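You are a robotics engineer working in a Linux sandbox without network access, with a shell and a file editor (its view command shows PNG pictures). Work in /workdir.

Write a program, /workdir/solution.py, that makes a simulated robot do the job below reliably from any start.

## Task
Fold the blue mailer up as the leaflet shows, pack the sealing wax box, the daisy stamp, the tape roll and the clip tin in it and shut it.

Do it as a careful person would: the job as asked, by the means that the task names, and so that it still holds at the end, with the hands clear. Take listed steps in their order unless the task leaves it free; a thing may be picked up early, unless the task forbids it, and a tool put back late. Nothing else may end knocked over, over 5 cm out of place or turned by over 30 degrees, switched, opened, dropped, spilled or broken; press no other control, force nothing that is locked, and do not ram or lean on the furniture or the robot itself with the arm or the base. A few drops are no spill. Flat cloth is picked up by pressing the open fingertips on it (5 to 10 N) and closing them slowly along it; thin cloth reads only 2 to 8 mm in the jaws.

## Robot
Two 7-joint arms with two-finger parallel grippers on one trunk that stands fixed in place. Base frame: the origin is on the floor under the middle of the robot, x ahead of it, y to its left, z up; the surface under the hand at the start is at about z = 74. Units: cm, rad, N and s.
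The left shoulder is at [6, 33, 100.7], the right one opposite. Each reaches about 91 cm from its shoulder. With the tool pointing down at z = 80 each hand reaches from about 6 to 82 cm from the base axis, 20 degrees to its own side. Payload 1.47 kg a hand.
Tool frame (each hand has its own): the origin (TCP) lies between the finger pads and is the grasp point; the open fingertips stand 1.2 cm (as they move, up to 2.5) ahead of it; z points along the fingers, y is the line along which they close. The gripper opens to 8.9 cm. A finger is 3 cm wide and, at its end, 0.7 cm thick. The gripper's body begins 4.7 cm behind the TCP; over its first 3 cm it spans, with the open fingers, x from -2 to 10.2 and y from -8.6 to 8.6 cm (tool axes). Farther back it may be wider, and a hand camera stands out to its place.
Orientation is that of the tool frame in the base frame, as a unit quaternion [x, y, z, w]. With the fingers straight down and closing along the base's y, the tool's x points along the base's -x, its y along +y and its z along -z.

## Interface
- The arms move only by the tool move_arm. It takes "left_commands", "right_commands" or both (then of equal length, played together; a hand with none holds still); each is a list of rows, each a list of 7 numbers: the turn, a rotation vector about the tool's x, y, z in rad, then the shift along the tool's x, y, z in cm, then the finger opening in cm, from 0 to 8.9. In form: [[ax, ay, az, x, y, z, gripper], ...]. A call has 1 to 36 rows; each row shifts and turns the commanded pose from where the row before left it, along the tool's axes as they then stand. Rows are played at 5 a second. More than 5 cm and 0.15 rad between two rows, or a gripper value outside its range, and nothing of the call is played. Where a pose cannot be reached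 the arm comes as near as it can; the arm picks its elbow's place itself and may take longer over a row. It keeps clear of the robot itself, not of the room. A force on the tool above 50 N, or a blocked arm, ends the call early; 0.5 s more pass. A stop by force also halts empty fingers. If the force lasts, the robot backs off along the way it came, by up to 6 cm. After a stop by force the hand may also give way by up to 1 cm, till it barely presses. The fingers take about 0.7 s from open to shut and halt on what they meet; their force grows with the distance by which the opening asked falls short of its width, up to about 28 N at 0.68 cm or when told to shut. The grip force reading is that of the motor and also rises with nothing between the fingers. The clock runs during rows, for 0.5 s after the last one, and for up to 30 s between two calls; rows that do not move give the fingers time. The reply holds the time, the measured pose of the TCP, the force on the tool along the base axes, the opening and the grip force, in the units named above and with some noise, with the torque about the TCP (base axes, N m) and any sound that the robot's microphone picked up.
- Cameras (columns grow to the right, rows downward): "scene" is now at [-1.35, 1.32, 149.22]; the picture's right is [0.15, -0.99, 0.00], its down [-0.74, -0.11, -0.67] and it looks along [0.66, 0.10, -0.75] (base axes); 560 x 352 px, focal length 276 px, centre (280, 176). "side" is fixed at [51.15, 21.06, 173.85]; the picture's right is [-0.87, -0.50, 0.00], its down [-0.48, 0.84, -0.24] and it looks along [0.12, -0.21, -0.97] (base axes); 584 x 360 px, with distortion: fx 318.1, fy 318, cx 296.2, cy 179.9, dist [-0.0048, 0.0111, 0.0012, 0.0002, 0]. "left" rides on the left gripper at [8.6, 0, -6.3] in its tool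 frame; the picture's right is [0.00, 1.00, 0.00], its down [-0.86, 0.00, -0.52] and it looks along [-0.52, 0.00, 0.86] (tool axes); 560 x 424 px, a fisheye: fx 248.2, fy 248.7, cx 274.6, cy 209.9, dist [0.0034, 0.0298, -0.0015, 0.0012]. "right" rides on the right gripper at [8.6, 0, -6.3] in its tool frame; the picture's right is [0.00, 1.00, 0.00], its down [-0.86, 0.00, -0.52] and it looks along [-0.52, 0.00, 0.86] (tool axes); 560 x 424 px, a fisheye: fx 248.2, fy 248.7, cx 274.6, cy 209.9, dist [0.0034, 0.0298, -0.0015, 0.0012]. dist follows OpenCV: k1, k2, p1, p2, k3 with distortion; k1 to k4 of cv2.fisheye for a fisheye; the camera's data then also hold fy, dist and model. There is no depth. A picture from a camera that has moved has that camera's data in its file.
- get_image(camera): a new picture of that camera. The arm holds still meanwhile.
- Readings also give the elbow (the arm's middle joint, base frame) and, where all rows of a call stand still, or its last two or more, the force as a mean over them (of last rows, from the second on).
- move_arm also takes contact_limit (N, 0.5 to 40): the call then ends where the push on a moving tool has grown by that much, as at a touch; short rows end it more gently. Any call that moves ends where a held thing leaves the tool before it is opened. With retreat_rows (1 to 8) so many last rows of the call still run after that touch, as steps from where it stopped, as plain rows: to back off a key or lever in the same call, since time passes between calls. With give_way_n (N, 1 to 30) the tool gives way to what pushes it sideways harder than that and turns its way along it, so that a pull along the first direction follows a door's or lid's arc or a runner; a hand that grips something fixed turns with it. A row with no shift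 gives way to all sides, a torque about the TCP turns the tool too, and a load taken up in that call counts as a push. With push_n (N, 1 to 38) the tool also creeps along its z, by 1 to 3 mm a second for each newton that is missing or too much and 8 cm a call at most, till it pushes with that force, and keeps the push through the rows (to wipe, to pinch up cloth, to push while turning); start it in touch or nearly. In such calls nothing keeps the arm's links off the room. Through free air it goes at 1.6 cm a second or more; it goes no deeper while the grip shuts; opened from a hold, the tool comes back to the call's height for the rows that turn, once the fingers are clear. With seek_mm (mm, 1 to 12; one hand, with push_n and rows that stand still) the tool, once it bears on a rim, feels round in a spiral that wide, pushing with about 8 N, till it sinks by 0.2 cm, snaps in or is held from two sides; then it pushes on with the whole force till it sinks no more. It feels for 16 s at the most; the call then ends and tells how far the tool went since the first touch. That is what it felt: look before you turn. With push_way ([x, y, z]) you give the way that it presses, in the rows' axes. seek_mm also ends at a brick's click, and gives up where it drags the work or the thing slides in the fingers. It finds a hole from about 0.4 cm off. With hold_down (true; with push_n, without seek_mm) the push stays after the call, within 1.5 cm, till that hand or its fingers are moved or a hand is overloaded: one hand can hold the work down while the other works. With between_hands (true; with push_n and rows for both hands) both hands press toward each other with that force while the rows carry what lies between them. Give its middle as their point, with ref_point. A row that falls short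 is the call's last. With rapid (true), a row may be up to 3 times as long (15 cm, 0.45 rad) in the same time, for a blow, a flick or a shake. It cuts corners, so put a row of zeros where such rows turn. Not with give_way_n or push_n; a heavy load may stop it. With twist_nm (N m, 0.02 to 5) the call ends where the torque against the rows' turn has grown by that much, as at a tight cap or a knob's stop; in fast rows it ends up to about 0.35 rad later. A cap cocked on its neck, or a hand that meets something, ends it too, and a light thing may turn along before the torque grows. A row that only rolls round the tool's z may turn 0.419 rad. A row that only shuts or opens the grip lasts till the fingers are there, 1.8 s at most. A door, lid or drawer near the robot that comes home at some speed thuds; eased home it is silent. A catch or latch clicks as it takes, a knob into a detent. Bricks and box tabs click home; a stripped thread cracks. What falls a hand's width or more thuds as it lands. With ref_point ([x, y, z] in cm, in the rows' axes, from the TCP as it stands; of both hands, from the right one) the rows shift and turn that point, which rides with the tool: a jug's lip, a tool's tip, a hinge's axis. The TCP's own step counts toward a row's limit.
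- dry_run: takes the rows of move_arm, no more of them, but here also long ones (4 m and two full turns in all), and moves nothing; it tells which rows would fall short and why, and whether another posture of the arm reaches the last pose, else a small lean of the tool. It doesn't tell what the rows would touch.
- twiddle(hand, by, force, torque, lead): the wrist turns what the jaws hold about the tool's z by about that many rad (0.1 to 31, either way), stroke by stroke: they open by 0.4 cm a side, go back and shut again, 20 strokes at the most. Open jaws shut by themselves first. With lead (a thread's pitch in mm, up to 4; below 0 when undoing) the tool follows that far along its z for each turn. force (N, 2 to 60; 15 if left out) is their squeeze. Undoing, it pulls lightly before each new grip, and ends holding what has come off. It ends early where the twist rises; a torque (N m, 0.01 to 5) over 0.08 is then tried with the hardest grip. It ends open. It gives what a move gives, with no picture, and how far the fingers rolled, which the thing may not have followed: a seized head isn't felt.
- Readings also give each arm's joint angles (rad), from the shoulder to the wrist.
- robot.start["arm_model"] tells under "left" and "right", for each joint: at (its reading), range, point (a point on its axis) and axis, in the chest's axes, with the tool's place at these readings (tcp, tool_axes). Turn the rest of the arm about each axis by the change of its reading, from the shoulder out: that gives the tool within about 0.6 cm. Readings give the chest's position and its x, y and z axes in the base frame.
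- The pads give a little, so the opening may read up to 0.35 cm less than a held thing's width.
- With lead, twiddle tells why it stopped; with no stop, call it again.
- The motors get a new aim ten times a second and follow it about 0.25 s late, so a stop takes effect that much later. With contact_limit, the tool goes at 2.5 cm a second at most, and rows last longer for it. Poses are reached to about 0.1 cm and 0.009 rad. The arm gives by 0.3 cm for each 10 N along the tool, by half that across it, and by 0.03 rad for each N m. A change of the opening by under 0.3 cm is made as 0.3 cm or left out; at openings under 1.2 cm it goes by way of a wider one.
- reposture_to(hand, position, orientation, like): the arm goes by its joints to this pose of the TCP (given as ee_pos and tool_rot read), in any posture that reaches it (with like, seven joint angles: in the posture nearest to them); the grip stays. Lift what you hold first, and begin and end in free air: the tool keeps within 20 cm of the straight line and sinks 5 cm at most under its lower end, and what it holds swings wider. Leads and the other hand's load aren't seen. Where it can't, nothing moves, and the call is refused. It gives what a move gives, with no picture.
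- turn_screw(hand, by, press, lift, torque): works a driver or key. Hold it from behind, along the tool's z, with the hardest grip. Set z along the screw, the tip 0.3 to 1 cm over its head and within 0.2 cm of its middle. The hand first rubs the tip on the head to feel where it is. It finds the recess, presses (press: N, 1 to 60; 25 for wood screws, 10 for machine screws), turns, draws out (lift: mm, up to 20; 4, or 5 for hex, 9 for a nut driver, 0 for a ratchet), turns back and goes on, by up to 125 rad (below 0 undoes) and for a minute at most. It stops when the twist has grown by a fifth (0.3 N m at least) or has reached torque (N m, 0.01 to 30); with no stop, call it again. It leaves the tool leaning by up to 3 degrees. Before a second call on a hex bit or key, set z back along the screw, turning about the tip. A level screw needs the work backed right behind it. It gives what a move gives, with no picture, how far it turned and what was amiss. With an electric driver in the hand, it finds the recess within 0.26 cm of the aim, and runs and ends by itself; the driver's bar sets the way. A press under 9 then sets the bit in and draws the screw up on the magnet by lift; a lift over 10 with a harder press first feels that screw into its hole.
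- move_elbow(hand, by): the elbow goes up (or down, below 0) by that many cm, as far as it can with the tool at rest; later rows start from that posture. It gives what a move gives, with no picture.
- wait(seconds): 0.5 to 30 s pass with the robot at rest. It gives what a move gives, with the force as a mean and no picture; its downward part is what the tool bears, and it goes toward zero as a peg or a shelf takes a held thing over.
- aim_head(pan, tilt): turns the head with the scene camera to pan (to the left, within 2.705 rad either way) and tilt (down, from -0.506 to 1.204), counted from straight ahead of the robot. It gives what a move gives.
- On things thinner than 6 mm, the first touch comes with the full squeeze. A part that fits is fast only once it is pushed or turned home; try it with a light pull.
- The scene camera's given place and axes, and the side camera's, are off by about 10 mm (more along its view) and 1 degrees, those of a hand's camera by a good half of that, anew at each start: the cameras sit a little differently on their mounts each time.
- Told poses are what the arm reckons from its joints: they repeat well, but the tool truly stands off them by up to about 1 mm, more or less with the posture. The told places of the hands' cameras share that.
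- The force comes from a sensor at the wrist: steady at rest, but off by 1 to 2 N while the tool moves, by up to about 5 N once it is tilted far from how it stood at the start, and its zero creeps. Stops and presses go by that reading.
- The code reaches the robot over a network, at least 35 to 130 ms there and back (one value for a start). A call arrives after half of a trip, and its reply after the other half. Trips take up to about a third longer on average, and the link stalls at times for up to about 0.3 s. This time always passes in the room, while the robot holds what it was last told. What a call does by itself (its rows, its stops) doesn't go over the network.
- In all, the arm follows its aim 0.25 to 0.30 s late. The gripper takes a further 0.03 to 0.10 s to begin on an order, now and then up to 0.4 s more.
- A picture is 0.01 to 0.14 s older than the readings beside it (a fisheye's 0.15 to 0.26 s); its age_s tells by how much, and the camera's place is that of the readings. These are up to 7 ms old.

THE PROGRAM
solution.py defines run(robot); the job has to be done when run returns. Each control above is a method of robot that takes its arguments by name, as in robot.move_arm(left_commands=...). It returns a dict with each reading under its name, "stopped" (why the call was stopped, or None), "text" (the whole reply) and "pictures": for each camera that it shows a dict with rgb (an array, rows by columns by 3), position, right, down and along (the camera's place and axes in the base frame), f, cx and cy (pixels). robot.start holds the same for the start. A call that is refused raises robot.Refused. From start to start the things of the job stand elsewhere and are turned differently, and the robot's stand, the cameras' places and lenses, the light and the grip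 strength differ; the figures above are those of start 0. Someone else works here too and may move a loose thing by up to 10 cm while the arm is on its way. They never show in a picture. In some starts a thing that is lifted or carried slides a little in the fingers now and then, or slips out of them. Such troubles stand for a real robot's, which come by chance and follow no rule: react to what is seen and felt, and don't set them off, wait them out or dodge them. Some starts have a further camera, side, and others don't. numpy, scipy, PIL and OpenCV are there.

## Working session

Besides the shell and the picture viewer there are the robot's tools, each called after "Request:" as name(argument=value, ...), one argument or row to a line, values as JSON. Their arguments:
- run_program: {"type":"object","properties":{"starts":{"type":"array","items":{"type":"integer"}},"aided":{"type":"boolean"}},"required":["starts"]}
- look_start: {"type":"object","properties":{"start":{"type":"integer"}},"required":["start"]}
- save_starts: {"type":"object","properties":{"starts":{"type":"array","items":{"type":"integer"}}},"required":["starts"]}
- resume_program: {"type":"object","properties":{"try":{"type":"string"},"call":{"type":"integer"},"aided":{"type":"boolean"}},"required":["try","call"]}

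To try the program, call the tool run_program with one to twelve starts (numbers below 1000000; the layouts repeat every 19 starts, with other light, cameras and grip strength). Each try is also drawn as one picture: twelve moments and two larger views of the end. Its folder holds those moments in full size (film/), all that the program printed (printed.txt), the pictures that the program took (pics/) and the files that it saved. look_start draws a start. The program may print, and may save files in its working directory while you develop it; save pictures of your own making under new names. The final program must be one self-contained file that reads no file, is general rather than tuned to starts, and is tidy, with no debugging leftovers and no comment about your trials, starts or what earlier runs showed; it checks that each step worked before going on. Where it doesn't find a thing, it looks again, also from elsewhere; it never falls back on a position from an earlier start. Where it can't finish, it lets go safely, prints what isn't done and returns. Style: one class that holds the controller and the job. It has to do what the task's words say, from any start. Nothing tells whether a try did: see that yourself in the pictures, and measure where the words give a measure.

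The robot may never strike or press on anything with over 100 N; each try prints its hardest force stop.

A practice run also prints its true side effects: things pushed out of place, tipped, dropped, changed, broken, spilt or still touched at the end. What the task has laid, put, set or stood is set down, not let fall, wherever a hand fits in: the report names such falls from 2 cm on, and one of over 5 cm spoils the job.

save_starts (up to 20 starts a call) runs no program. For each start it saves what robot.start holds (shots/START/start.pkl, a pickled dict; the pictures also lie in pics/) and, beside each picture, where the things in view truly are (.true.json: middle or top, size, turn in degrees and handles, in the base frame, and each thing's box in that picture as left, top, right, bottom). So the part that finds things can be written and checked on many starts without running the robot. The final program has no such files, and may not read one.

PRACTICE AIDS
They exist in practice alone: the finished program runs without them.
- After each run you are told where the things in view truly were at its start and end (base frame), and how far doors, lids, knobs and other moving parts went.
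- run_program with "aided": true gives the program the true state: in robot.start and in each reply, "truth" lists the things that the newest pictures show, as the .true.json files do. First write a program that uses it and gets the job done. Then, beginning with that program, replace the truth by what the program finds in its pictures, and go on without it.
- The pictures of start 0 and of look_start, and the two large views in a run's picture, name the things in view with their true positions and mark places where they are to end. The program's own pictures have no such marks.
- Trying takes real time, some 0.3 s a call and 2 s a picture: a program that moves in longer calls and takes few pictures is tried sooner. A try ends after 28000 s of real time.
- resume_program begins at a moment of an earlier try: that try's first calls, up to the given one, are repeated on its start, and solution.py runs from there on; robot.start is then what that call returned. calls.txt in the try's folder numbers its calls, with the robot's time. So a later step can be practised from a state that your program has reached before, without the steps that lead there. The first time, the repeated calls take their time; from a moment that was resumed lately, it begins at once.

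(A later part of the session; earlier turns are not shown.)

```bash
cd /workdir && cat d_steps.py
```

```text
    # ---- Folding

    def feel_table(self):
        """Finds the table's height by touching the blank, and its front edge by running a finger against it."""
        above = self.at((0, 0, 7), lean(0, 0, 0))
        self.move(LEFT, [above])
        if not self.move(LEFT, [self.here(LEFT, (0, 0, -12))], step=0.34, contact_limit=4)['stopped']:
            raise Unfinished('the table was not felt')
        self.table = self.reading['left_ee_pos'][2] - fingertip(0) - 0.18
        self.set_frame(self.origin, self.heading)
        self.move(LEFT, [above])
        self.rest(LEFT)
        start = np.array([self.origin[0] - 20, self.origin[1] - 28, self.table - 1.5 + fingertip(0)])
        path = [(start + shift, lean(0, 0, 90), 0) for shift in ((0, 0, 15), (0, 0, 0), (17, 0, 0))]
        self.ready(RIGHT, path + path[:1])
        self.move(RIGHT, path[1:2], step=2.5)
        if not self.move(RIGHT, path[2:], step=0.5, contact_limit=4)['stopped']:
            raise Unfinished("the table's edge was not felt")
        self.edge = self.reading['right_ee_pos'][0] + 1.1
        self.move(RIGHT, [self.here(RIGHT, (-2, 0, 0)), self.here(RIGHT, (-2, 0, 18))])

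    def drag(self, fingers, x, y, heading):
        """Plans the paths on which pressed fingers take the mailer to a new place; they slip, so they go further."""
        start = np.array([*self.origin[:2], self.heading])
        way = ((x, y, heading) - start) * 1.22
        count, stages = int(max(np.linalg.norm(way[:2]) / 0.8, abs(way[2]) / 3)) + 3, []
        for t in np.arange(count + 1) / count:
            self.set_frame((start + way * t)[:2], start[2] + way[2] * t)
            stages.append(fingers())
        return {hand: [stage[hand] for stage in stages] for hand in (LEFT, RIGHT)}

    def slide(self, x, y, heading):
        """Drags the blank over the table with a fingertip on each of its side wings."""
        def fingers(z=-0.3):
            leans = {1: lean(-60, 12, -90), -1: lean(70, 35, 90)}
            return {HAND[s]: self.touch((0, 14 * s, z), self.frame.T @ a - (0, 0, self.heading)) for s, a in leans.items()}

        paths = self.drag(fingers, x, y, heading)
        above = {hand: [raised(path[0], 14), raised(path[0], 1.1)] for hand, path in paths.items()}
        onward = {hand: path + [raised(path[-1], 1.8), raised(path[-1], 12)] for hand, path in paths.items()}
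        for hand in paths:
            self.ready(hand, above[hand] + onward[hand])
        self.move_both(above)
        self.move_both({hand: path[:1] for hand, path in paths.items()}, step=0.4)
        self.move_both(onward)
        self.rest(LEFT, RIGHT)

    def frontal(self, tilt):
        """An attitude `tilt` toward the lid that keeps the right wrist away from the left shoulder."""
        azimuth = np.interp(self.origin[1], (20, 31), (22, 38))
        return lean(azimuth, np.degrees(np.arctan2(sin(tilt), cos(tilt) * cos(azimuth))))

    def crease_back(self):
        """Pins the back wall down and tips the floor up against it, which leaves the back crease half set."""
        def pin(u, z):
            return self.touch((u, 3, z), lean(180, 20, 0))

        def hook(u, z, v=-6):
            return self.touch((u, v, z), self.frontal(32), AHEAD)

        def lift(a):
            return self.touch((5.6 - 15 * cos(a), -6, 15 * sin(a)), self.frontal(np.interp(a, (0, 90), (32, 52))), (1, 0, 0.3))

        unpin = [pin(9.7, 2), pin(9.7, 10), pin(4.2, 18)]
        arc = [lift(a) for a in (*np.linspace(-5, 95, 15), *[95] * 8, *np.linspace(95, 20, 8))] + [hook(-16, 3), hook(-16, 14, -13.5)]
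        self.ready(LEFT, [pin(9.2, 9), *unpin])
        self.ready(RIGHT, [hook(-15, 8), hook(-14, -1.8), *arc])
        self.move_both({LEFT: [pin(9.2, 0.8)], RIGHT: [hook(-14, -1.8)]})
        self.move_both({LEFT: [pin(9.2, -0.5)] * 2, RIGHT: [hook(-9.8, -1.8)] * 2}, step=1.5)
        self.move(RIGHT, arc)
        self.move(LEFT, unpin)
        self.rest(LEFT, RIGHT)

    def behind(self, angle, radius=None, v=None):
        """The right fingertips against the outside of the back wall or lid, which stand at `angle`."""
        if radius is None:
            knots = (28, 45, 62, 77, 88, 98, 115, 135, 165)
            radius = np.interp(angle, knots, (12, 11.5, 10.5, 8.7, 7, 5.5, 5.1, 5, 5))
            v = np.interp(angle, knots, (-10.4, -10.4, -10.2, -9.2, -7.6, -6.6, -5.8, -5.5, -5.8))
        azimuth = np.interp(angle, (45, 85), (85, 105)) - self.heading
        attitude = lean(azimuth, np.interp(angle, (28, 45, 90, 135, 160), (66, 70, 70, 50, 28)), azimuth - 90)
        return self.touch((5.6 + radius * cos(angle), v, radius * sin(angle)), attitude, (-sin(angle), 0, cos(angle)))

    def fold_back(self, raised=38):
        """Presses the raised floor down, which lifts the lid, then pushes the back wall over from behind."""
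        def pin(a, off):
            place = (5.6 - 7.1 * cos(a) + off * sin(a), -5, 7.1 * sin(a) + off * cos(a))
            return self.touch(place, lean(0, 52 - a, -90), (-sin(a), 0, -cos(a)))

        down = [pin(a, 0.3) for a in np.linspace(raised, 3, 9)] + [pin(0, 0), shifted(pin(0, -0.4), (-0.3, 0, 0))]
        beside, away = self.behind(28, 12, -19), self.behind(50, 8, -20)
        over = [self.behind(a) for a in np.linspace(28, 169, 29)]
        back = [self.behind(a, 5, v) for a, v in zip(np.linspace(155, 70, 8), np.linspace(-5.6, -7, 8))] + [away]
        self.ready(LEFT, [pin(raised, 12), pin(raised, 2), *down, pin(0, 12)])
        self.ready(RIGHT, [shifted(beside, (-8, -6, 16)), beside, *over, *back, shifted(away, (-8, -6, 14))])
        self.move_both({LEFT: [pin(raised, 2)], RIGHT: [shifted(beside, (0, 0, 6))]})
        self.move(LEFT, down)
        self.move(RIGHT, [beside, over[0]], step=2.5)
        self.move(RIGHT, over[1:])
        self.call('wait', seconds=5)
        self.move(RIGHT, back)
        self.move_both({LEFT: [pin(0, 1.5), pin(0, 12)], RIGHT: [shifted(away, (0, 0, 2)), shifted(away, (-8, -6, 14))]})
        self.angles.update({'back': 89, 'lid': -10, 'left back ear': -27, 'right back ear': -27})
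        self.rest(LEFT, RIGHT)

    def pin(self, u, z):
        return self.touch((u, 4.5, z), lean(-90, 20, 90) + (4 * max(u, 0), 0, 0))

    def pin_floor(self, u):
        """The left hand, which is just above the floor, presses it on to the table."""
        self.move(LEFT, [self.pin(u, 0.8), self.pin(u, 0.1)] + [self.pin(u - 0.5, -0.8)] * 2, step=0.7)

    def drag_to_edge(self):
        """Drags the box by the pinning finger and one on the right side wall, so that this overhangs the table more."""
        def fingers():
            return {LEFT: self.pin(0, -0.4), RIGHT: self.touch((2, -13.5, -0.6), lean(30, 25, 20))}

        origin, heading = self.origin, self.heading
        paths = self.drag(fingers, self.edge + 2.6, origin[1], min(heading, -5))
        self.set_frame(origin, heading)
        above, leave = ([raised(paths[RIGHT][i], z) for z in heights] for i, heights in ((0, (14, 1.4)), (-1, (2, 14))))
        self.ready(RIGHT, above + paths[RIGHT] + leave)
        self.move(RIGHT, above)
        self.move_both(paths, step=0.4)
        self.move_both({LEFT: [raised(paths[LEFT][-1], 1.4)], RIGHT: leave})
        self.rest(RIGHT)
        self.locate()
        self.pin_floor(0)

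    def before(self, angle):
        """The right fingertips against the outside of the front wall, which stands at `angle`."""
        attitude = self.frontal(np.interp(angle, (120, 160), (33, 19)))
        return self.touch((-5.6 - 4.4 * cos(angle), -4.5, 4.4 * sin(angle)), attitude, AHEAD)

    def fold_front(self):
        """Hooks the front wall where it overhangs the table and folds it over."""
        def free(u, v, z):
            return self.touch((u, v, z), self.frontal(33), AHEAD)

        under = [free(-15, -7.5, 8), free(-14, -6, -1.8), free(-9.9, -6, -1.8)]
        over = [self.before(a) for a in (*np.linspace(-20, 125, 16), *np.linspace(130, 168, 10))]
        back = [self.before(a) for a in np.linspace(150, 70, 7)] + [free(-11, -5.5, 5), free(-11, -9.5, 12)]
        self.ready(RIGHT, under + over + back)
        self.move(RIGHT, under + over)
        self.call('wait', seconds=5)
        self.move(RIGHT, back)
        self.angles.update({'front': 87, 'left front ear': -35, 'right front ear': -35})
        self.rest(RIGHT)

    def fold_ear(self, s, wall):
        """Folds the ear of the front or back wall on side s (1 left, -1 right) into the box."""
        hand, name, t = HAND[s], f'{HAND[s]} {wall} ear', 1 if wall == 'back' else -1

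        def push(angle, off=0, up=0, out=0):
            place, way = on_panel({wall: 86.5 + 2.5 * s, name: angle}, name, np.interp(angle, (90, 150), (7.8, 6.9)) * t, (12.24 + out) * s)
            attitude = lean(s * np.interp(angle, (0, 50), (-110, -85)), 49, 10 * s) if t > 0 else lean(-62 * s, 26, 0)
            return self.touch(place - off * way + (0, 0, up), attitude, way)

        near = [push(-38, 2, 10, 5), push(-38, 2, 4, 2)] if t > 0 else [push(-38, 2, 12)]
        over = [push(-38, 1.5)] + [push(a) for a in np.linspace(-35, 158, 17)]
        back = [push(a) for a in np.linspace(150, 70, 6)] + [push(65, 1, 3, 3), push(65, 1, 16, 3)]
        self.ready(hand, near + over + back)
        self.move(hand, near + over)
        self.call('wait', seconds=3)
        self.move(hand, back)
        self.angles[name] = 88
        self.rest(hand)

    def square_walls(self):
        """Nudges the back wall (by way of the lid) and the front wall upright, which lowers their ears."""
        def lid(u, z):
            return self.touch((u, -4.5, z), lean(75, 50, 0), (-1, 0, 0))

        free = self.touch((-11, -9.5, 12), self.frontal(33), AHEAD)
        for near, push in (([lid(16, 27), lid(16, 17.5)], [lid(11, 18.5), lid(5.4, 18.5)]),
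                           ([free, self.before(58), self.before(75)], [self.before(85), self.before(92)])):
            self.ready(RIGHT, near + push + near[::-1])
            self.move(RIGHT, near)
            self.move(RIGHT, push, step=np.linalg.norm(push[1][0] - push[0][0]) / 5)
            self.move(RIGHT, near[::-1])
            self.rest(RIGHT)
        self.angles['lid'] = 0

    def overhang(self, s):
        """How far the side wall s sticks out over the table's edge where it is hooked."""
        return self.edge - (self.origin + self.frame @ (-5.55, 13 * s, 0))[0]

    def jaw(self, s, u, out, z, gap, roll=0, tilt=25, finger=1):
        """The tip of the outer (1) or inner (-1) finger `out` cm outside the crease of the side wall s."""
        attitude = attitude_of(turn('y', -tilt) @ turn('x', -s * roll) @ FLIP)
        return self.at((u, s * (9.08 + out), z), attitude, gap, (0, -finger * s * gap / 2, 0))

    def palm(self, s, z, gap):
        """The fingers astride the side wall s, leaning so far that the palm reaches its top."""
        return self.jaw(s, 2.6, gap / 2 - 0.24, z, gap, tilt=45)

    def rolling(self, s):
        """The path on which the inner finger curls the inner wall over while the outer one backs the wall."""
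        return [self.jaw(s, -1.4, -1.6, 9, 4.5, 40, finger=-1), self.jaw(s, -0.2, 0.45, 5.3, 4.5, 40),
                self.jaw(s, -0.2, 0.45, 5, 4.5, 18), self.jaw(s, -0.2, 0.4, 4.2, 4), self.jaw(s, -0.2, 0.35, 3, 2.9),
                self.jaw(s, -0.2, 0.35, 2.2, 2.7)]

    def ready_for_side(self, s, start):
        self.ready(HAND[s], start + self.rolling(s) + [self.palm(s, 1.4, 0.6), *self.leave_side(s)])

    def raise_right_side(self):
        """Hooks the right side wall where it overhangs the table and stands it up."""
        def hook(a, u=-4.4, radius=4.0):
            attitude = attitude_of(turn('y', -35) @ turn('x', np.interp(a, (10, 70), (0, 40))) @ FLIP)
            return self.at((u, -9.08 - radius * cos(a) - 0.5 * sin(max(a, 0)), radius * sin(a)), attitude, 0, (1.5, 0, 0))

        under = [self.at((-7.5, -17, 9), lean(0, 35), 0, (1.5, 0, 0)), hook(10, -7.5, 6), hook(-28, -7, 4.6)]
        up = [hook(a, np.interp(a, (55, 80), (-4.4, -3))) for a in np.linspace(-20, 80, 13)]
        behind = [self.jaw(-1, -2.8, 1.1, 6.5, 0, 40, 32), self.jaw(-1, -1.8, 0.5, 9.3, 0, 40)]
        self.ready_for_side(-1, under + up + behind)
        self.move(RIGHT, under)
        if self.move(RIGHT, [hook(-28, -4.4, 4.6)], step=0.7, contact_limit=6)['stopped']:
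            raise Unfinished('the finger did not get under the side wall')
        self.move(RIGHT, up)
        self.move(RIGHT, behind, step=1.0)

    def raise_left_side(self):
        """The right hand tips the box by its wall; the left finger gets under the far wing and stands it up."""
        def finger(out, z):
            return self.jaw(1, -1.4, out, z, 0, 40)

        def tipped(angle):
            place, attitude, gap = hold
            edge, roll = self.origin + self.frame @ (0, -9.2, 0), self.frame @ turn('x', angle) @ self.frame.T
            return edge + roll @ (place - edge), attitude_of(roll @ tool_axes(attitude)), gap

        hold = self.here(RIGHT)
        up = [finger(r * cos(a), r * sin(a)) for a, r in zip(np.linspace(24, 91, 12), np.linspace(10.3, 9.3, 12))]
        self.ready_for_side(1, [finger(13.5, 9), finger(13.5, 1.4), finger(9.9, 1.4)] + up)
        self.move_both({LEFT: [finger(13.5, 1.4)], RIGHT: [tipped(10)]}, step=2, swing=0.04)
        self.move(LEFT, [finger(9.9, 1.4)], step=1.0)
        self.move_both({LEFT: [finger(9.7, 3.2), up[0]], RIGHT: [tipped(9), tipped(0)]}, step=1.0, swing=0.04)
        self.move(LEFT, up)

    def roll_over(self, s):
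        """Rolls the inner wall over the ears and presses its tabs into their slots until they click."""
        hand, clicks = HAND[s], self.clicks
        self.move(hand, self.rolling(s), step=0.8)
        self.move(hand, [self.jaw(s, -0.2, 0.3, z, gap) for z, gap in ((2.45, 2.2), (2.7, 1.75), (3, 1.3), (3, 1.3))])
        for depth in (1.4, 1.1, 0.9):
            self.move(hand, [self.palm(s, 2.9, 1.3)] * 2 + [self.palm(s, 2.9, 0.6)] * 4, step=1.0)
            self.move(hand, [self.palm(s, depth, 0.6)] * 3, step=0.3)
            self.move(hand, [self.palm(s, depth, 1.3)] * 4 + [self.palm(s, 2.9, 1.3)])
            if self.clicks > clicks:
                held = [f'{hand} {name}' for name in ('wall', 'wall top', 'inner wall', 'front ear', 'back ear')] + ['front', 'back']
                self.angles.update(dict.fromkeys(held, 90))
                self.locked.update(held)
                return
        raise Unfinished(f'the {hand} wall did not click home')

    def grip_side(self, s):
        """Shuts the fingers, which stand astride the finished side wall s."""
        self.move(HAND[s], [self.jaw(s, -0.2, 0.5, 2.6, 1.5)] * 2 + [self.jaw(s, -0.2, -0.24, 2.6, 0)] * 4, step=1.5)

    def leave_side(self, s):
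        return [self.jaw(s, -0.2, 1, 2.8, 2.5)] * 3 + [self.jaw(s, -0.2, 1, 9, 2.5), self.jaw(s, -0.5, 2, 15, 2.5)]

    def carry(self, s, x, y, heading):
        """Slides the box by its gripped side wall."""
        place, attitude, gap = self.here(HAND[s])
        swing, arm = turn('z', heading - self.heading), place - self.origin
        attitude = swing @ attitude + (0, 0, heading - self.heading)
        self.set_frame((x, y), heading)
        self.move(HAND[s], [(self.origin + swing @ arm, attitude, gap)], step=1.0, swing=0.05)

    def release_side(self, s):
        self.move(HAND[s], self.leave_side(s))
        self.rest(HAND[s])

    def on_lid(self, s, lid, gap, off=0):
        """The fingers of the hand on side s astride the lid's top, `off` cm short of their hold."""
        frame = fold({'back': 89, 'lid': lid})['lid']
        attitude = attitude_of(turn('y', 1 - lid) @ tool_axes(lean(-90 * s, 35, 90 * s)), 90 * s)
        return self.at((frame @ (21.25 + off, (3.8 + 0.3 * off) * s, 0, 1))[:3], attitude, gap)

    def hold_lid(self, s, then=()):
        lid = self.angles['lid']
        self.ready(HAND[s], [self.on_lid(s, lid, 0, 11), self.on_lid(s, lid, 0), *then, self.on_lid(s, lid, 0, 10)])
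        self.move(HAND[s], [self.on_lid(s, lid, 6, 10)] * 3 + [self.on_lid(s, lid, 6)] + [self.on_lid(s, lid, 0)] * 5)

    def release_lid(self, s):
        self.move(HAND[s], [self.on_lid(s, self.angles['lid'], 4, off) for off in (0, 0, 0, 10)])

    def fold_lid_wing(self, s):
        """Folds the lid's wing on side s while the other hand holds the lid by its top."""
        hand, name = HAND[s], HAND[s] + ' lid wing'

        def push(angle, off=0, up=0, out=0):
            place, way = on_panel({'back': 89, 'lid': self.angles['lid'], name: angle}, name, 17.6, (11.74 + out) * s)
            attitude = lean(s * np.interp(angle, (0, 50, 150), (-105, -88, -70)), 42, 10 * s)
            return self.touch(place - off * way + (0, 0, up), attitude, way)

        near = [push(0, 2.5, 10, 3), push(0, 1.5)]
        over = [push(a) for a in np.linspace(0, 162, 15)]
        back = [push(a) for a in np.linspace(150, 70, 6)] + [push(65, 2, 3, 3), push(65, 2, 12, 3)]
        self.hold_lid(-s)
        self.ready(hand, near + over + back)
        self.move(hand, near + over)
        self.call('wait', seconds=5)
        self.move(hand, back)
        self.release_lid(-s)
        self.angles[name] = 88
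        self.rest(LEFT, RIGHT)

    def lower_lid(self):
        """Takes the lid by its top, slides the box away from the table's edge and creases the lid half down."""
        swing = [self.on_lid(1, a, 0) for a in (*np.linspace(self.angles['lid'], 75, 12), *np.linspace(70, 42, 4))]
        shift = self.frame @ (np.clip(self.edge + 9.5 - self.origin[0], 0, 7), 0, 0)
        swing = [shifted(waypoint, shift) for waypoint in swing]
        self.hold_lid(1, swing)
        self.move(LEFT, swing[:12], step=1.5)
        self.call('wait', seconds=4)
        self.move(LEFT, swing[12:], step=1.5)
        self.set_frame(self.origin + shift, self.heading)
        self.angles['lid'] = 42
        self.release_lid(1)
        self.rest(LEFT)
```

```bash
cd /workdir && cat e_pack.py f_shut.py g_job.py z_main.py
```

```text
    # ---- Packing

    def transfer(self, name, top, heading, tilt):
        """The stretches of the way on which a gift is taken, carried round the lid and put into the mailer."""
        _, width, height, (u, v) = GIFTS[name]
        attitude, inside = lean(heading + 180, tilt, heading), lean(0, np.clip(tilt, 0, 16), 180)
        grasp = top - (0, 0, GRASP) - tool_axes(attitude)[:, 2] * fingertip(width)
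        lies = self.frame.T @ (grasp - self.origin)
        lane = min(lies[1], -29 if lies[0] > -2 else -22)

        def take(up, gap, aside=0):
            return grasp + self.frame @ (0, aside, up), attitude, gap

        def put(u, v, up, gap):
            return *self.at((u, v, height + 0.18 - GRASP + up), inside, width)[:2], gap

        return {'reach': [take(12, width + 2.4), take(5, width + 2.4), take(0, width + 2.4)],
                'lift': [take(3.5, 0), take(3.5, 0, lane - lies[1]), put(-2, lane, 4, 0)],
                'bring': [put(-2, -15.5, 7.6, 0), put(u, v, 7.6, 0)], 'lower': [put(u, v, 2.2, 0), put(u, v, -0.6, 0)],
                'leave': [put(u, v, 0, width + 0.5), put(u, v, 7.6, width + 0.5), put(-4, -22, 16, width + 0.5)]}

    def plan_transfer(self, name, top, along):
        """Picks the grasp that keeps the gripper clear of the lid and the arm at ease; returns its way and postures."""
        is_round = GIFTS[name][0] == GIFTS[name][1]
        plans = []
        for tilt in (12, 24) if is_round else (12, 3, 24, -10):
            for heading in np.arange(90, 226, 45) if is_round else along % 180 + np.array([-180, 0, 180]):
                way = self.transfer(name, top, heading, tilt)
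                near = self.subdivide([way['reach'] + way['lift']], 2, 0.2)[0]
                clear = self.clearance(np.array([w[0] for w in near]), np.array([tool_axes(w[1]) for w in near]), near[0][2]).min()
                if clear > 0.5:
                    postures, cost = self.postures(RIGHT, sum(way.values(), []))
                    plans.append((cost + max(0, 2.5 - clear) + abs(tilt - 12) / 24 + abs(heading - 180) / 360, way, postures))
            if plans and min(plan[0] for plan in plans) < 2.5:
                break
        cost, *plan = min(plans, key=lambda plan: plan[0], default=[np.inf])
        if cost > 8:
            raise Unfinished(f'there is no way to take the {name}')
        return plan

    def holds(self, name):
        return abs(self.reading['right_finger_gap'] + 0.1 - GIFTS[name][1]) < 0.45

    def take(self, name):
        """Finds a gift and takes hold of it. Returns the way on, or None if it was not where it had been seen."""
        length, width = GIFTS[name][:2]
        (top, along), = self.seek_gifts(name)
        way, postures = self.plan_transfer(name, top, along)
        high, low, grasp = way['reach']
        self.reposture(RIGHT, high, postures)
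        self.move(RIGHT, [high, high, high, low], step=2.5)
        seen = self.spot_gift(*self.look(RIGHT), name, top, (4, 4))
        if seen and np.linalg.norm(seen[0] - top) < 0.7 and (length == width or abs(sin(seen[1] - along)) < 0.2):
            if not self.move(RIGHT, [grasp], step=0.5, contact_limit=4)['stopped']:
                self.move(RIGHT, [self.here(RIGHT, gap=0)] * 4)
                if self.holds(name):
                    return way
        self.move(RIGHT, [self.here(RIGHT, gap=high[2])] * 3 + [high], step=2.5)

    def set_down(self, name, way):
        """Looks how the gift sits in the fingers, lowers it on to its place until it touches, and lets go."""
        place, attitude = self.pose[RIGHT]
        middle = place + tool_axes(attitude)[:, 2] * fingertip(GIFTS[name][1]) + (0, 0, GRASP)
        seen = self.spot_gift(*self.look(RIGHT), name, middle, (4, 2))
        slid, u = (seen[0] - middle) @ self.frame[:, 0] if seen else 0, GIFTS[name][3][0]
        shift = self.frame[:, 0] * (np.clip(u - slid, -2.6, 2.9) - u)
        above, near, floor, _, out, away = (shifted(w, shift) for w in way['bring'][1:] + way['lower'] + way['leave'])
        self.move(RIGHT, [above, near], step=1.5)
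        self.move(RIGHT, [floor], step=0.25, contact_limit=3)
        self.move(RIGHT, [self.here(RIGHT, gap=out[2])] * 3 + [out], step=2.5)
        return away

    def is_packed(self, name):
        """Whether the right hand's camera, which is over the mailer, sees the gift inside."""
        seen = self.spot_gift(*self.look(RIGHT), name, self.origin + (0, 0, 0.18 + GIFTS[name][2]), (8, 10))
        return bool(seen) and all(abs(self.frame.T @ (seen[0] - self.origin))[:2] < (5.6, 9))

    def pack(self, name):
        """Takes a gift from where it lies and sets it down in the mailer."""
        for _ in range(5):
            way = self.take(name)
            if way is None:
                continue
            self.move(RIGHT, way['lift'] + way['bring'], step=2.5)
            held = self.holds(name)
            away = self.set_down(name, way) if held else way['leave'][-1]
            packed = self.is_packed(name) or held
            self.move(RIGHT, [away], step=2.5)
            self.locate()
            if packed:
                return
        raise Unfinished(f'the {name} could not be put into the mailer')

    # ---- Shutting

    def on_tuck(self, lid, tuck, tilt, edge=False, off=0):
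        """The right fingertips against the tuck flap's outside or end-on against its edge, at these angles of lid and flap."""
        place, _ = on_panel({'back': 90, 'lid': lid, 'tuck': tuck}, 'tuck', 27.4 if edge else 25.7, 0)
        attitude = lean(10, tilt, 190) + (0, 6, 0)
        spot = 0 if edge else -1.5 if lid + tuck - 90 > tilt - 8 else 1.5
        return self.at(place - off * tool_axes(attitude)[:, 2], attitude, 0, (spot, 0, 0))

    def ridge(self, u, up=0):
        """The left fingertips across the edge between the lid and the back wall, `u` cm behind it."""
        return self.at((5.69 + u, 0.7 * up, 5.78 + up), lean(-102, 35, 58), 0, (0, -0.45, 0))

    def back_up(self):
        """The left hand backs the box, so that it neither slides nor tips when it is pushed from the front."""
        self.ready(LEFT, [self.ridge(2, 14), self.ridge(2), self.ridge(0), self.ridge(2, 14)])
        self.move(LEFT, [self.ridge(2, 1), self.ridge(1.2)])
        self.move(LEFT, [self.ridge(-0.3)], step=0.4)

    def let_be(self):
        self.move(LEFT, [self.ridge(2, 1), self.ridge(2, 14)], step=2)
        self.rest(LEFT, RIGHT)

    def bend_tuck(self):
        """Brings the lid down and bends the tuck flap over the front wall, which starts its crease."""
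        start = self.angles['lid'] - 6
        down = [self.on_tuck(start, 0, 18, off=7)] + [self.on_tuck(lid, 0, 18) for lid in np.linspace(start, 87, 7)]
        bend = [self.on_tuck(88, 15, 20), self.on_tuck(88, 31, 45), self.on_tuck(87, 50, 55)]
        back = [self.on_tuck(88, 20, 45, off=1), self.on_tuck(70, 20, 55, True, 2), self.on_tuck(50, 20, 45, True, 6)]
        self.ready(RIGHT, down + bend + back)
        self.move(RIGHT, down, step=1.5)
        self.angles['lid'] = 88
        self.back_up()
        self.move(RIGHT, bend, step=0.6)
        self.move(RIGHT, back, step=1.2)
        self.angles.update(lid=56, tuck=22)
        self.let_be()

    def tuck_in(self):
        """Curls the tuck flap under by its edge, guides it in behind the front wall and presses the lid home."""
        def top(z):
            return self.touch((-3.6, 0, z), lean(35, 15, 190))

        lid, tuck = self.angles['lid'], self.angles['tuck']
        near = [self.on_tuck(lid, tuck, 55, True, off) for off in (6, 1)]
        curl = [self.on_tuck(np.interp(a, (tuck, 75), (lid, 48)), a, 55, True) for a in np.linspace(tuck, 103, 6)]
        swing = [self.on_tuck(*angles) for angles in ((48, 113, 45), (54, 113, 30), (60, 112, 15), (68, 111, 8))]
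        press = [self.on_tuck(68, 88, 8), self.on_tuck(68, 80, 8, off=8), top(14), top(10)]
        self.back_up()
        self.ready(RIGHT, near + curl + swing + press + [top(5), top(20)])
        self.move(RIGHT, near, step=2)
        self.move(RIGHT, curl, step=0.6)
        self.move(RIGHT, swing, step=0.6)
        self.move(RIGHT, press, step=1.2)
        self.move(RIGHT, [top(5)], step=0.3, contact_limit=7)
        self.move(RIGHT, [top(8), top(20)], step=1.5)
        self.angles.update(lid=90, tuck=88)
        self.let_be()

    # ---- The job

    def prepare(self):
        """Finds the blank, the table and the gifts, and settles on which line (y) the mailer is to be folded."""
        self.move_both({hand: [self.here(hand, gap=0)] for hand in (LEFT, RIGHT)})
        self.find_blank()
        self.rest(LEFT, RIGHT)
        self.fit(self.look(LEFT, RIGHT), reaches=(4, 3, 2, 1))
        self.feel_table()
        self.calibrate()
        self.tray = self.origin[1] - 37
        self.tray = np.mean([top[1] for top, _ in self.seek_gifts(*GIFTS)])
        self.lane = max(12, self.tray + 37.5)
        self.left_bound = max(self.lane + 45, 55)
        self.rest(RIGHT)
        self.locate()

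    def bring_to_edge(self):
        """Slides the blank until its front wall and the corner of its right wall overhang the table."""
        for slack in (1, 1, 1, 1.5, 2):
            if all(abs(np.array([self.edge + 3.3, self.lane, -7]) - (*self.origin[:2], self.heading)) < slack * np.array([0.5, 1, 3])):
                return
            self.slide(self.edge + 3.3, self.lane, -8)
            self.locate()
        raise Unfinished("the blank could not be slid to the table's edge")

    def fold_until(self, crease, least, step, *arguments):
        """Repeats a step until its crease is seen to stand at `least` degrees or more."""
        for _ in range(3):
            step(*arguments)
            self.locate(crease)
            if self.angles[crease] >= least:
                return
        raise Unfinished(f'the {crease} crease stays at {self.angles[crease]:.0f} degrees')

    def make_back(self):
        def once():
            if self.angles.get('back', 0) < 24:
                self.bring_to_edge()
                self.crease_back()
            self.fold_back()

        self.fold_until('back', 75, once)

    def make_front(self):
        """Stands the front wall up; the left hand then stays on the floor until the right side is locked."""
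        above = [self.pin(-2.4, 16), self.pin(1.8, 7), self.pin(3, 0.8)]
        self.ready(LEFT, above + above[::-1])
        self.move(LEFT, above)
        self.pin_floor(3)
        self.fold_until('front', 76, self.fold_front)
        self.move(LEFT, [self.here(LEFT, (0, 0, 1.5))], step=0.5)
        self.pin_floor(0)
        self.locate()

    def fold_ears(self, s):
        for wall in ('back', 'front'):
            self.fold_until(f'{HAND[s]} {wall} ear', 55, self.fold_ear, s, wall)

    def ensure_overhang(self, least):
        for _ in range(4):
            if self.overhang(-1) > least:
                return
            self.drag_to_edge()
            self.locate()
        raise Unfinished("the right wall could not be brought over the table's edge")

    def make_right_ears(self):
        self.fold_ears(-1)
        self.ensure_overhang(2.4)

    def make_square(self):
        for _ in range(2):
            self.square_walls()
            self.locate()
            if min(self.angles['front'], self.angles['back']) > 82:
                break
        self.ensure_overhang(2.0)

    def make_right_side(self):
        """Locks the right side; the right hand then keeps hold of it until the left side is locked."""
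        self.raise_right_side()
        self.roll_over(-1)
        self.grip_side(-1)
        self.move(LEFT, [self.here(LEFT, shift) for shift in ((0, 0, 2.5), (-1, 0, 9), (-4, 0, 19))])
        self.rest(LEFT)
        self.locate()

    def make_left_ears(self):
        self.carry(-1, self.edge + 4.2, self.lane - 11, 0)
        self.locate()
        self.fold_ears(1)

    def make_left_side(self):
        self.carry(-1, self.edge + 8.2, self.lane - 11, 0)
        self.locate()
        self.raise_left_side()
        self.roll_over(1)
        self.release_side(1)
        self.locate()
        self.carry(-1, self.edge + 6.5, np.clip(15, self.lane - 10, self.lane - 5), 0)
        self.release_side(-1)
        self.locate()

    def pack_gifts(self):
        for name in GIFTS:
            self.pack(name)
        self.rest(RIGHT)
        self.locate()

    def fold_lid_wings(self):
        for s in HAND:
            self.fold_until(HAND[s] + ' lid wing', 65, self.fold_lid_wing, s)

    def make_lid(self):
        self.fold_until('lid', 25, self.lower_lid)

    def make_tuck(self):
        self.fold_until('tuck', 8, self.bend_tuck)

    def shut(self):
        self.fold_until('lid', 84, self.tuck_in)

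    def steps(self):
        return [('finding the things', self.prepare), ('the back wall', self.make_back), ('the front wall', self.make_front),
                ('the right ears', self.make_right_ears), ('squaring the walls', self.make_square),
                ('the right side', self.make_right_side), ('the left ears', self.make_left_ears),
                ('the left side', self.make_left_side), ('packing', self.pack_gifts), ("the lid's wings", self.fold_lid_wings),
                ('creasing the lid', self.make_lid), ('the tuck flap', self.make_tuck), ('shutting the lid', self.shut)]

    def let_go(self):
        """Sets down what a hand holds, opens the fingers a little and draws the hands back."""
        for hand in sorted({LEFT, RIGHT} - self.resting):
            with suppress(Unfinished, self.robot.Refused):
                gap = self.reading[hand + '_finger_gap']
                if self.gap[hand] == 0 and gap > 2:
                    self.move(hand, [self.here(hand, (0, 0, -15))], step=0.4, contact_limit=3)
                self.move(hand, [self.here(hand, gap=min(8.9, gap + 1.5))] * 3)
                back = -7 * tool_axes(self.pose[hand][1])[:, 2]
                self.move(hand, [self.here(hand, back), self.here(hand, back + (0, 0, 12))], step=0.6, contact_limit=8)

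    def run(self):
        steps = self.steps()
        for number, (_, step) in enumerate(steps):
            try:
                step()
            except (Unfinished, self.robot.Refused) as problem:
                self.let_go()
                print(f'Stopped: {problem}. Not done: {", ".join(name for name, _ in steps[number:])}.')
                return
        print('The mailer is folded, packed and shut.')


def run(robot):
    MailerJob(robot).run()
```

```bash
cd /workdir && cat c_vision.py
```

```text
    # ---- Seeing

    def project(self, view, points):
        """Pixel positions of points in the base frame, and the pixels per cm there."""
        error = self.camera_error[view['camera']]
        axes = np.transpose([view['right'], view['down'], view['along']]) @ Rotation.from_rotvec(error[3:] / 50).as_matrix()
        local = (points - view['position']) @ axes - error[:3]
        off, depth = np.linalg.norm(local[..., :2], axis=-1) + 1e-9, local[..., 2]
        if view.get('model') == 'fisheye':
            angle, depth = np.minimum(np.arctan2(off, depth), 1.5), np.hypot(off, depth)
            radius = angle * np.polyval([*view['dist'][::-1], 1], angle ** 2)
        else:
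            depth = np.maximum(depth, 5)
            radius = off / depth
        return local[..., :2] * (radius / off)[..., None] * (view['f'], view.get('fy', view['f'])) + (view['cx'], view['cy']), view['f'] / depth

    def robot_balls(self, hand):
        """Spheres (middles, radii) that cover an arm and its gripper as they stand."""
        joints = self.chain(hand, np.array([self.reading[hand + '_joint angles']]))[2][0]
        (tcp, attitude), gap = self.measured_pose(hand, 0), self.reading[hand + '_finger_gap']
        own = [(0, s * (gap / 2 + 0.5), z, 1.9) for s in HAND for z in (1.2, -0.5, -2)]
        own += [(0, s * (gap / 2 + 2.5), -4, 2.4) for s in HAND] + [(0, 0, -z, 5.3) for z in range(13, 30, 4)]
        own = np.r_[own, GRIPPER[2:6]]
        arm = np.concatenate([np.linspace(joints[i], joints[j], 8) for i, j in ((1, 3), (3, 4), (4, 6))])
        return np.r_[tcp + own[:, :3] @ tool_axes(attitude).T, arm], np.r_[own[:, 3], [7.5] * len(arm)]

    def view(self, camera):
        """A new picture, with where it is blue and where the robot does not hide the table."""
        view = dict(self.call('get_image', camera=camera)['pictures'][camera], camera=camera)
        rgb = cv2.GaussianBlur(view['rgb'].astype(np.float32), (0, 0), 0.7)
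        view['blueness'] = rgb[..., 2] - rgb[..., 0]
        view['blue'] = view['blueness'] > 0.1 * (rgb[..., 2] + rgb[..., 0]) + 2
        hidden = np.zeros(rgb.shape[:2], np.uint8)
        for hand in (LEFT, RIGHT):
            middles, radii = self.robot_balls(hand)
            ahead = (middles - view['position']) @ view['along'] > radii
            for (column, row), scale, radius in zip(*self.project(view, middles[ahead]), radii[ahead]):
                cv2.circle(hidden, (int(column), int(row)), int(1.1 * scale * radius), 1, -1)
        rows, columns = np.indices(hidden.shape)
        view['open'] = (hidden == 0) & (np.hypot(columns - view['cx'], rows - view['cy']) < 1.08 * view['f'])
        return view

    def rims(self):
        """The points round each panel in the base frame, and the panels' normals there."""
        frames = fold(self.angles)
        points = np.concatenate([rim @ frames[name][:3, :2].T + frames[name][:3, 3] for name, rim in RIMS.items()])
        normals = np.repeat([frames[name][:3, 2] for name in RIMS], RIM_SIZES, axis=0)
        return points @ self.frame.T + self.origin, normals @ self.frame.T

    @staticmethod
    def silhouette(view, pixels):
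        mask = np.zeros(view['blue'].shape, np.uint8)
        for rim in np.split(np.rint(16 * pixels).astype(np.int32), np.cumsum(RIM_SIZES)[:-1]):
            cv2.fillPoly(mask, [rim], 1, cv2.LINE_8, 4)
        return mask

    def mismatch(self, views, points):
        """The area of the supposed mailer that is not blue, less the area that is, in cm² a picture."""
        total = 0
        for view in views:
            pixels, scale = self.project(view, points)
            shown = (self.silhouette(view, pixels) > 0) & view['open']
            total += (np.count_nonzero(shown) - 2 * np.count_nonzero(shown & view['blue'])) / np.mean(scale) ** 2
        return total / len(views)

    def edges(self, view, reach):
        """Pairs points of the supposed outline with the blue's edge, up to `reach` cm across it."""
        def sample(image, places):
            places = places.astype(np.float32)
            return cv2.remap(image.astype(np.float32), places[..., 0], places[..., 1], cv2.INTER_LINEAR)

        points, normals = self.rims()
        pixels, scale = self.project(view, points)
        along = pixels[RIM_NEXT] - pixels
        across = along[:, ::-1] * (1, -1) / (np.linalg.norm(along, axis=1, keepdims=True) + 1e-9)
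        middles = pixels + along / 2
        inside = sample(self.silhouette(view, pixels), middles[:, None] + across[:, None] * [[-2], [2]])
        across *= np.sign(inside[:, :1] - inside[:, 1:])
        face = np.sign(np.sum((self.project(view, points + normals)[0] - pixels) * across, axis=1))
        width = max(3, reach * np.mean(scale))
        steps = np.arange(-width - 2, width + 2.1, 0.5)
        lines = middles[:, None] + across[:, None] * steps[:, None]
        outer = (inside.min(1) < 0.05) & (inside.max(1) > 0.5) & (sample(view['open'], lines).min(1) > 0.5)
        blueness, blue = sample(view['blueness'], lines), sample(view['blue'], lines)
        drop = blueness[:, 3:-5] - blueness[:, 5:-3]
        drop = np.maximum(drop, 0) * (blue[:, :-8] > 0.5) * (blue[:, 8:] < 0.5)
        steps = steps[4:-4]
        best = np.argmax(drop * np.exp(-(steps / width) ** 2), axis=1)
        peak = np.maximum(drop - 0.5 * drop[np.arange(len(best)), best][:, None], 0) * (abs(steps - steps[best][:, None]) < 1.6)
        found = np.flatnonzero(outer & (peak.sum(1) > 2))
        offset = peak[found] @ steps / peak[found].sum(1)
        return found, face[found], across[found], np.sum(middles * across, axis=1)[found] + offset, np.count_nonzero(outer)

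    def fit(self, views, creases=(), cameras=(), reaches=(1.5, 1.0, 0.6, 0.4)):
        """Fits the mailer's place, the given creases and the given cameras' mounts to the blue's edges.

        Returns the share of the visible outline that lies on such an edge."""
        def apply(values):
            self.set_frame(values[:2], 5 * values[2])
            self.angles.update(zip(creases, 10 * values[3:]))
            self.camera_error.update(zip(cameras, values[3 + len(creases):].reshape(-1, 6)))

        def misses(values):
            apply(values)
            (points, normals), parts = self.rims(), []
            for view, (found, face, across, wanted, _) in zip(views, pairs):
                places = (points[found] + points[RIM_NEXT[found]]) / 2 + 0.09 * face[:, None] * normals[found]
                parts.append(np.sum(self.project(view, places)[0] * across, axis=1) - wanted)
            return np.concatenate(parts)

        values = np.r_[self.origin[:2], self.heading / 5, [self.angles.get(name, 0) / 10 for name in creases],
                       np.ravel([self.camera_error[camera] for camera in cameras])]
        prior = np.r_[values[:3 + len(creases)], np.zeros(6 * len(cameras))]
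        pull = np.diag(np.r_[[0.05] * 3, [1.0] * len(creases), [2.0] * 6 * len(cameras)])
        for reach in np.repeat(reaches, 2):
            pairs = [self.edges(view, reach) for view in views]
            miss = misses(values)
            slope = np.transpose([(misses(values + 0.01 * step) - miss) / 0.01 for step in np.eye(len(values))])
            change = np.zeros(len(values))
            for _ in range(6):
                weighted = slope.T / (1 + ((miss + slope @ change) / (2 * reach)) ** 2)
                change = -np.linalg.solve(weighted @ slope + pull, weighted @ miss + pull @ (values - prior))
            values = values + change
            apply(values)
        return np.count_nonzero(abs(misses(values)) < 1.5) / max(1, sum(pair[-1] for pair in pairs))

    def look(self, *cameras):
        """Pictures from these cameras, or from the head and the hands that are at rest."""
        self.call('wait', seconds=0.5)
        return [self.view(camera) for camera in cameras or ('scene', *sorted(self.resting))]

    def search(self, views, middle, turns):
        """Tries places round `middle` and headings on a grid that narrows, and keeps the best."""
        def cost(place):
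            self.set_frame(place[:2], place[2])
            return self.mismatch(views, local @ self.frame.T + self.origin)

        local = (self.rims()[0] - self.origin) @ self.frame
        shifts = np.arange(-12, 13, 3)
        best = min(((middle[0] + x, middle[1] + y, a) for x in shifts for y in shifts for a in turns), key=cost)
        for size in (1.5, 1.5, 0.7, 0.7):
            best = min((best + size * (np.array(step) - 1) * (1, 1, 3) for step in np.ndindex(3, 3, 3)), key=cost)
        cost(best)

    def scan(self, views, crease):
        """Tries a crease through its whole range and keeps the angle that suits the pictures best."""
        def cost(angle):
            self.angles[crease] = angle
            return self.mismatch(views, self.rims()[0]) + 0.04 * abs(angle - believed)

        believed = self.angles[crease]
        cost(min([believed, *range(-30, 101, 10)], key=cost))

    def locate(self, *worked):
        """Looks where the mailer lies and how its loose creases stand; those just `worked` may stand anyhow."""
        angles, origin, heading = self.angles, self.origin, self.heading
        loose = [crease for crease in angles if crease not in self.locked]
        for attempt in range(3):
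            self.angles = dict(angles)
            self.set_frame(origin, heading)
            if attempt == 2:
                for hand in sorted(self.resting):
                    self.move(hand, [self.here(hand, (-4, 0, 5))])
                    self.resting.add(hand)
            views = self.look()
            if attempt:
                self.search(views, origin, heading + np.arange(-30, 31, 10))
            for crease in worked:
                self.scan(views, crease)
            if self.fit(views, loose) > (0.7, 0.6, 0.5)[attempt]:
                return
        raise Unfinished('the mailer is not to be seen as it should be')

    def find_blank(self):
        """Looks round for the flat blank with the head camera."""
        grid = np.stack(np.meshgrid(np.arange(30, 100), np.arange(-60, 70), [self.table]), -1)[:, :, 0]
        for pan in (0.2, 0.6, -0.4):
            self.call('aim_head', pan=pan, tilt=0.88)
            views = self.look()
            pixels = self.project(views[0], grid)[0].astype(np.float32)
            blue = cv2.GaussianBlur(cv2.remap(views[0]['blue'].astype(np.float32), pixels, None, cv2.INTER_LINEAR), (0, 0), 8)
            self.search(views, grid.reshape(-1, 3)[blue.argmax()], range(-180, 180, 15))
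            if self.fit(views) > 0.5:
                return
        raise Unfinished('the blue mailer was not found')

    def calibrate(self):
        """Fits the cameras' mounts to views of the flat blank with the hands turned different ways."""
        for _ in range(3):
            views = []
            for left, right in ((-25, 170), (150, -110)):
                for hand, heading in ((LEFT, left), (RIGHT, right)):
                    self.ready(hand, [(self.rest_pose(hand)[0][0], lean(0, 0, heading), 0)])
                views += self.look(LEFT, RIGHT)
            self.rest(LEFT, RIGHT)
            views += self.look()
            self.search(views[-3:], self.origin, self.heading + np.arange(-30, 31, 10))
            if self.fit(views, cameras=list(self.camera_error), reaches=(4, 3, 2, 1, 0.6, 0.4)) > 0.85:
                return
            self.camera_error = {camera: np.zeros(6) for camera in self.camera_error}
        raise Unfinished('the cameras do not agree on where the mailer lies')

    def gift_marks(self, view, name, middle, half):
        """A map of the level plane round `middle`: its places, their brightness, and where the gift's colour shows."""
        def around(image):
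            band = (abs(GRAIN * np.hypot(*(np.indices((25, 25)) - 12)) - 1.3) < 0.15).astype(np.float32)
            return cv2.filter2D(image.astype(np.float32), -1, band / band.sum())

        x, y = (np.arange(-size, size, GRAIN) for size in half)
        places = middle + np.stack(np.meshgrid(x, y, [0.0]), -1)[:, :, 0]
        pixels = self.project(view, places)[0].astype(np.float32)
        rgb = cv2.remap(cv2.GaussianBlur(view['rgb'].astype(np.float32), (0, 0), 0.7), pixels, None, cv2.INTER_LINEAR) + 4
        light, red, blue = np.log(rgb.sum(2)), np.log(rgb[..., 0] / rgb[..., 1]), np.log(rgb[..., 2] / rgb[..., 1])
        purple = red + 0.8 * blue
        if name == STAMP:
            wood = around((abs(purple + 0.07) < 0.17) & (blue < -0.2) & (red > 0.05) & (light > around(light) - 0.2))
            marks = (cv2.dilate(wood, np.ones((13, 13))) > 0.8) & (light < around(light) - 0.15) & (purple > around(purple) + 0.04)
        else:
            marks = {WAX: (purple > 0.22) & (blue < -0.1), TAPE: (purple > 0.15) & (blue > -0.1),
                     TIN: (purple < -0.18) & (red < 0.08) & (blue < -0.05)}[name]
        return places, light, marks & (light > 3.9)

    def fit_gift(self, view, name, peak):
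        """Fits a gift near `peak`: the wax box and the tape roll by their colour, the stamp's top and the tin's label
        by their brightness. Returns how well it fits, the middle of its top and the heading of its length."""
        def cells(points):
            return (points - places[0, 0, :2]) / GRAIN

        def outline(pose):
            return pose[:2] + shape @ np.array([[cos(pose[2]), sin(pose[2])], [-sin(pose[2]), cos(pose[2])]])

        def overlap(pose):
            top, eye = outline(pose), view['position']
            foot = top + (eye[:2] - top) * height / (eye[2] - peak[2] + height)
            shown = np.zeros(blob.shape, np.uint8)
            cv2.fillConvexPoly(shown, cv2.convexHull(np.rint(16 * cells(np.r_[top, foot])).astype(np.int32)), 1, cv2.LINE_8, 4)
            return np.count_nonzero(shown & blob) / np.count_nonzero(shown | blob)

        def contrast(pose):
            rim = outline(pose)
            along = np.roll(rim, -1, axis=0) - rim
            out = 0.2 * along[:, ::-1] * (1, -1) / np.linalg.norm(along, axis=1, keepdims=True)
            lines = cells(np.stack([rim + along / 2 - out, rim + along / 2 + out])).astype(np.float32)
            inner, outer = cv2.remap(light, lines, None, cv2.INTER_LINEAR)
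            return np.mean(np.tanh((6 if name == STAMP else 3) * (inner - outer)))

        length, width, height = GIFTS[name][:3]
        places, light, marks = self.gift_marks(view, name, peak, (11, 11))
        near = marks & (np.linalg.norm(places - peak, axis=2) < (1.5 if name == STAMP else 3))
        if not near.any():
            return 0, peak, 0
        joined = cv2.connectedComponents(cv2.dilate(marks.astype(np.uint8), np.ones((3, 3))))[1]
        marks = near if name == STAMP else marks & np.isin(joined, joined[near])
        blob = cv2.fillConvexPoly(np.zeros(marks.shape, np.uint8), cv2.convexHull(cv2.findNonZero(marks.astype(np.uint8))), 1)
        centre = places[blob > 0].mean(0)[:2]
        if length == width:
            shape = (width / 2 - 0.33 * (name == TIN)) * np.array([(cos(a), sin(a)) for a in range(0, 360, 15)])
            poses = [np.r_[centre + 0.3 * (np.array(step) - 10), 0] for step in np.ndindex(21, 21)]
        else:
            shape = ring(rectangle(-length / 2, length / 2, -width / 2, width / 2))
            poses = [np.r_[centre, a] for a in range(0, 180, 6)]
        score = contrast if name in (STAMP, TIN) else overlap
        best = max(poses, key=score)
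        for size in (0.8, 0.8, 0.4, 0.4, 0.2, 0.1) if name == WAX else (0.1, 0.1):
            best = max((best + size * (np.array(step) - 1) * (1, 1, 15) for step in np.ndindex(3, 3, 3)), key=score)
        return score(best), np.r_[best[:2], peak[2]], best[2]

    def spot_gift(self, view, name, middle, half):
        """The middle of a gift's top and the heading of its length, sought on the level plane round `middle`; or None."""
        places, _, marks = self.gift_marks(view, name, middle, half)
        density = cv2.GaussianBlur(marks.astype(np.float32), (0, 0), (0.8 if name == STAMP else 1.6) / GRAIN)
        fits = []
        while density.max() > 0.07 and len(fits) < 4:
            peak = places.reshape(-1, 3)[density.argmax()]
            fits.append(self.fit_gift(view, name, peak))
            density[np.linalg.norm(places - peak, axis=2) < 4] = 0
        score, *found = max(fits, key=lambda fit: fit[0], default=[0])
        return found if score > 0.5 else None

    def seek_gifts(self, *names):
        """Looks over the table beside the mailer with the right hand until it has seen these gifts."""
        found, nearest = {}, self.origin[1] - (23 if self.angles else 0)
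        for x, y in ((60, 0), (56, 10), (64, -12), (60, -26)):
            y = min(self.tray + y, nearest)
            self.ready(RIGHT, [(np.array([x, y, self.table + 26]), lean(0, 0, 180), self.gap[RIGHT])])
            view, = self.look(RIGHT)
            for name in set(names) - set(found):
                seen = self.spot_gift(view, name, np.array([66, y, self.table + 0.4 + GIFTS[name][2]]), (22, 26))
                found.update({name: seen} if seen else {})
            if len(found) == len(names):
                return [found[name] for name in names]
        raise Unfinished('the ' + ' and the '.join(sorted(set(names) - set(found))) + ' could not be found')
```

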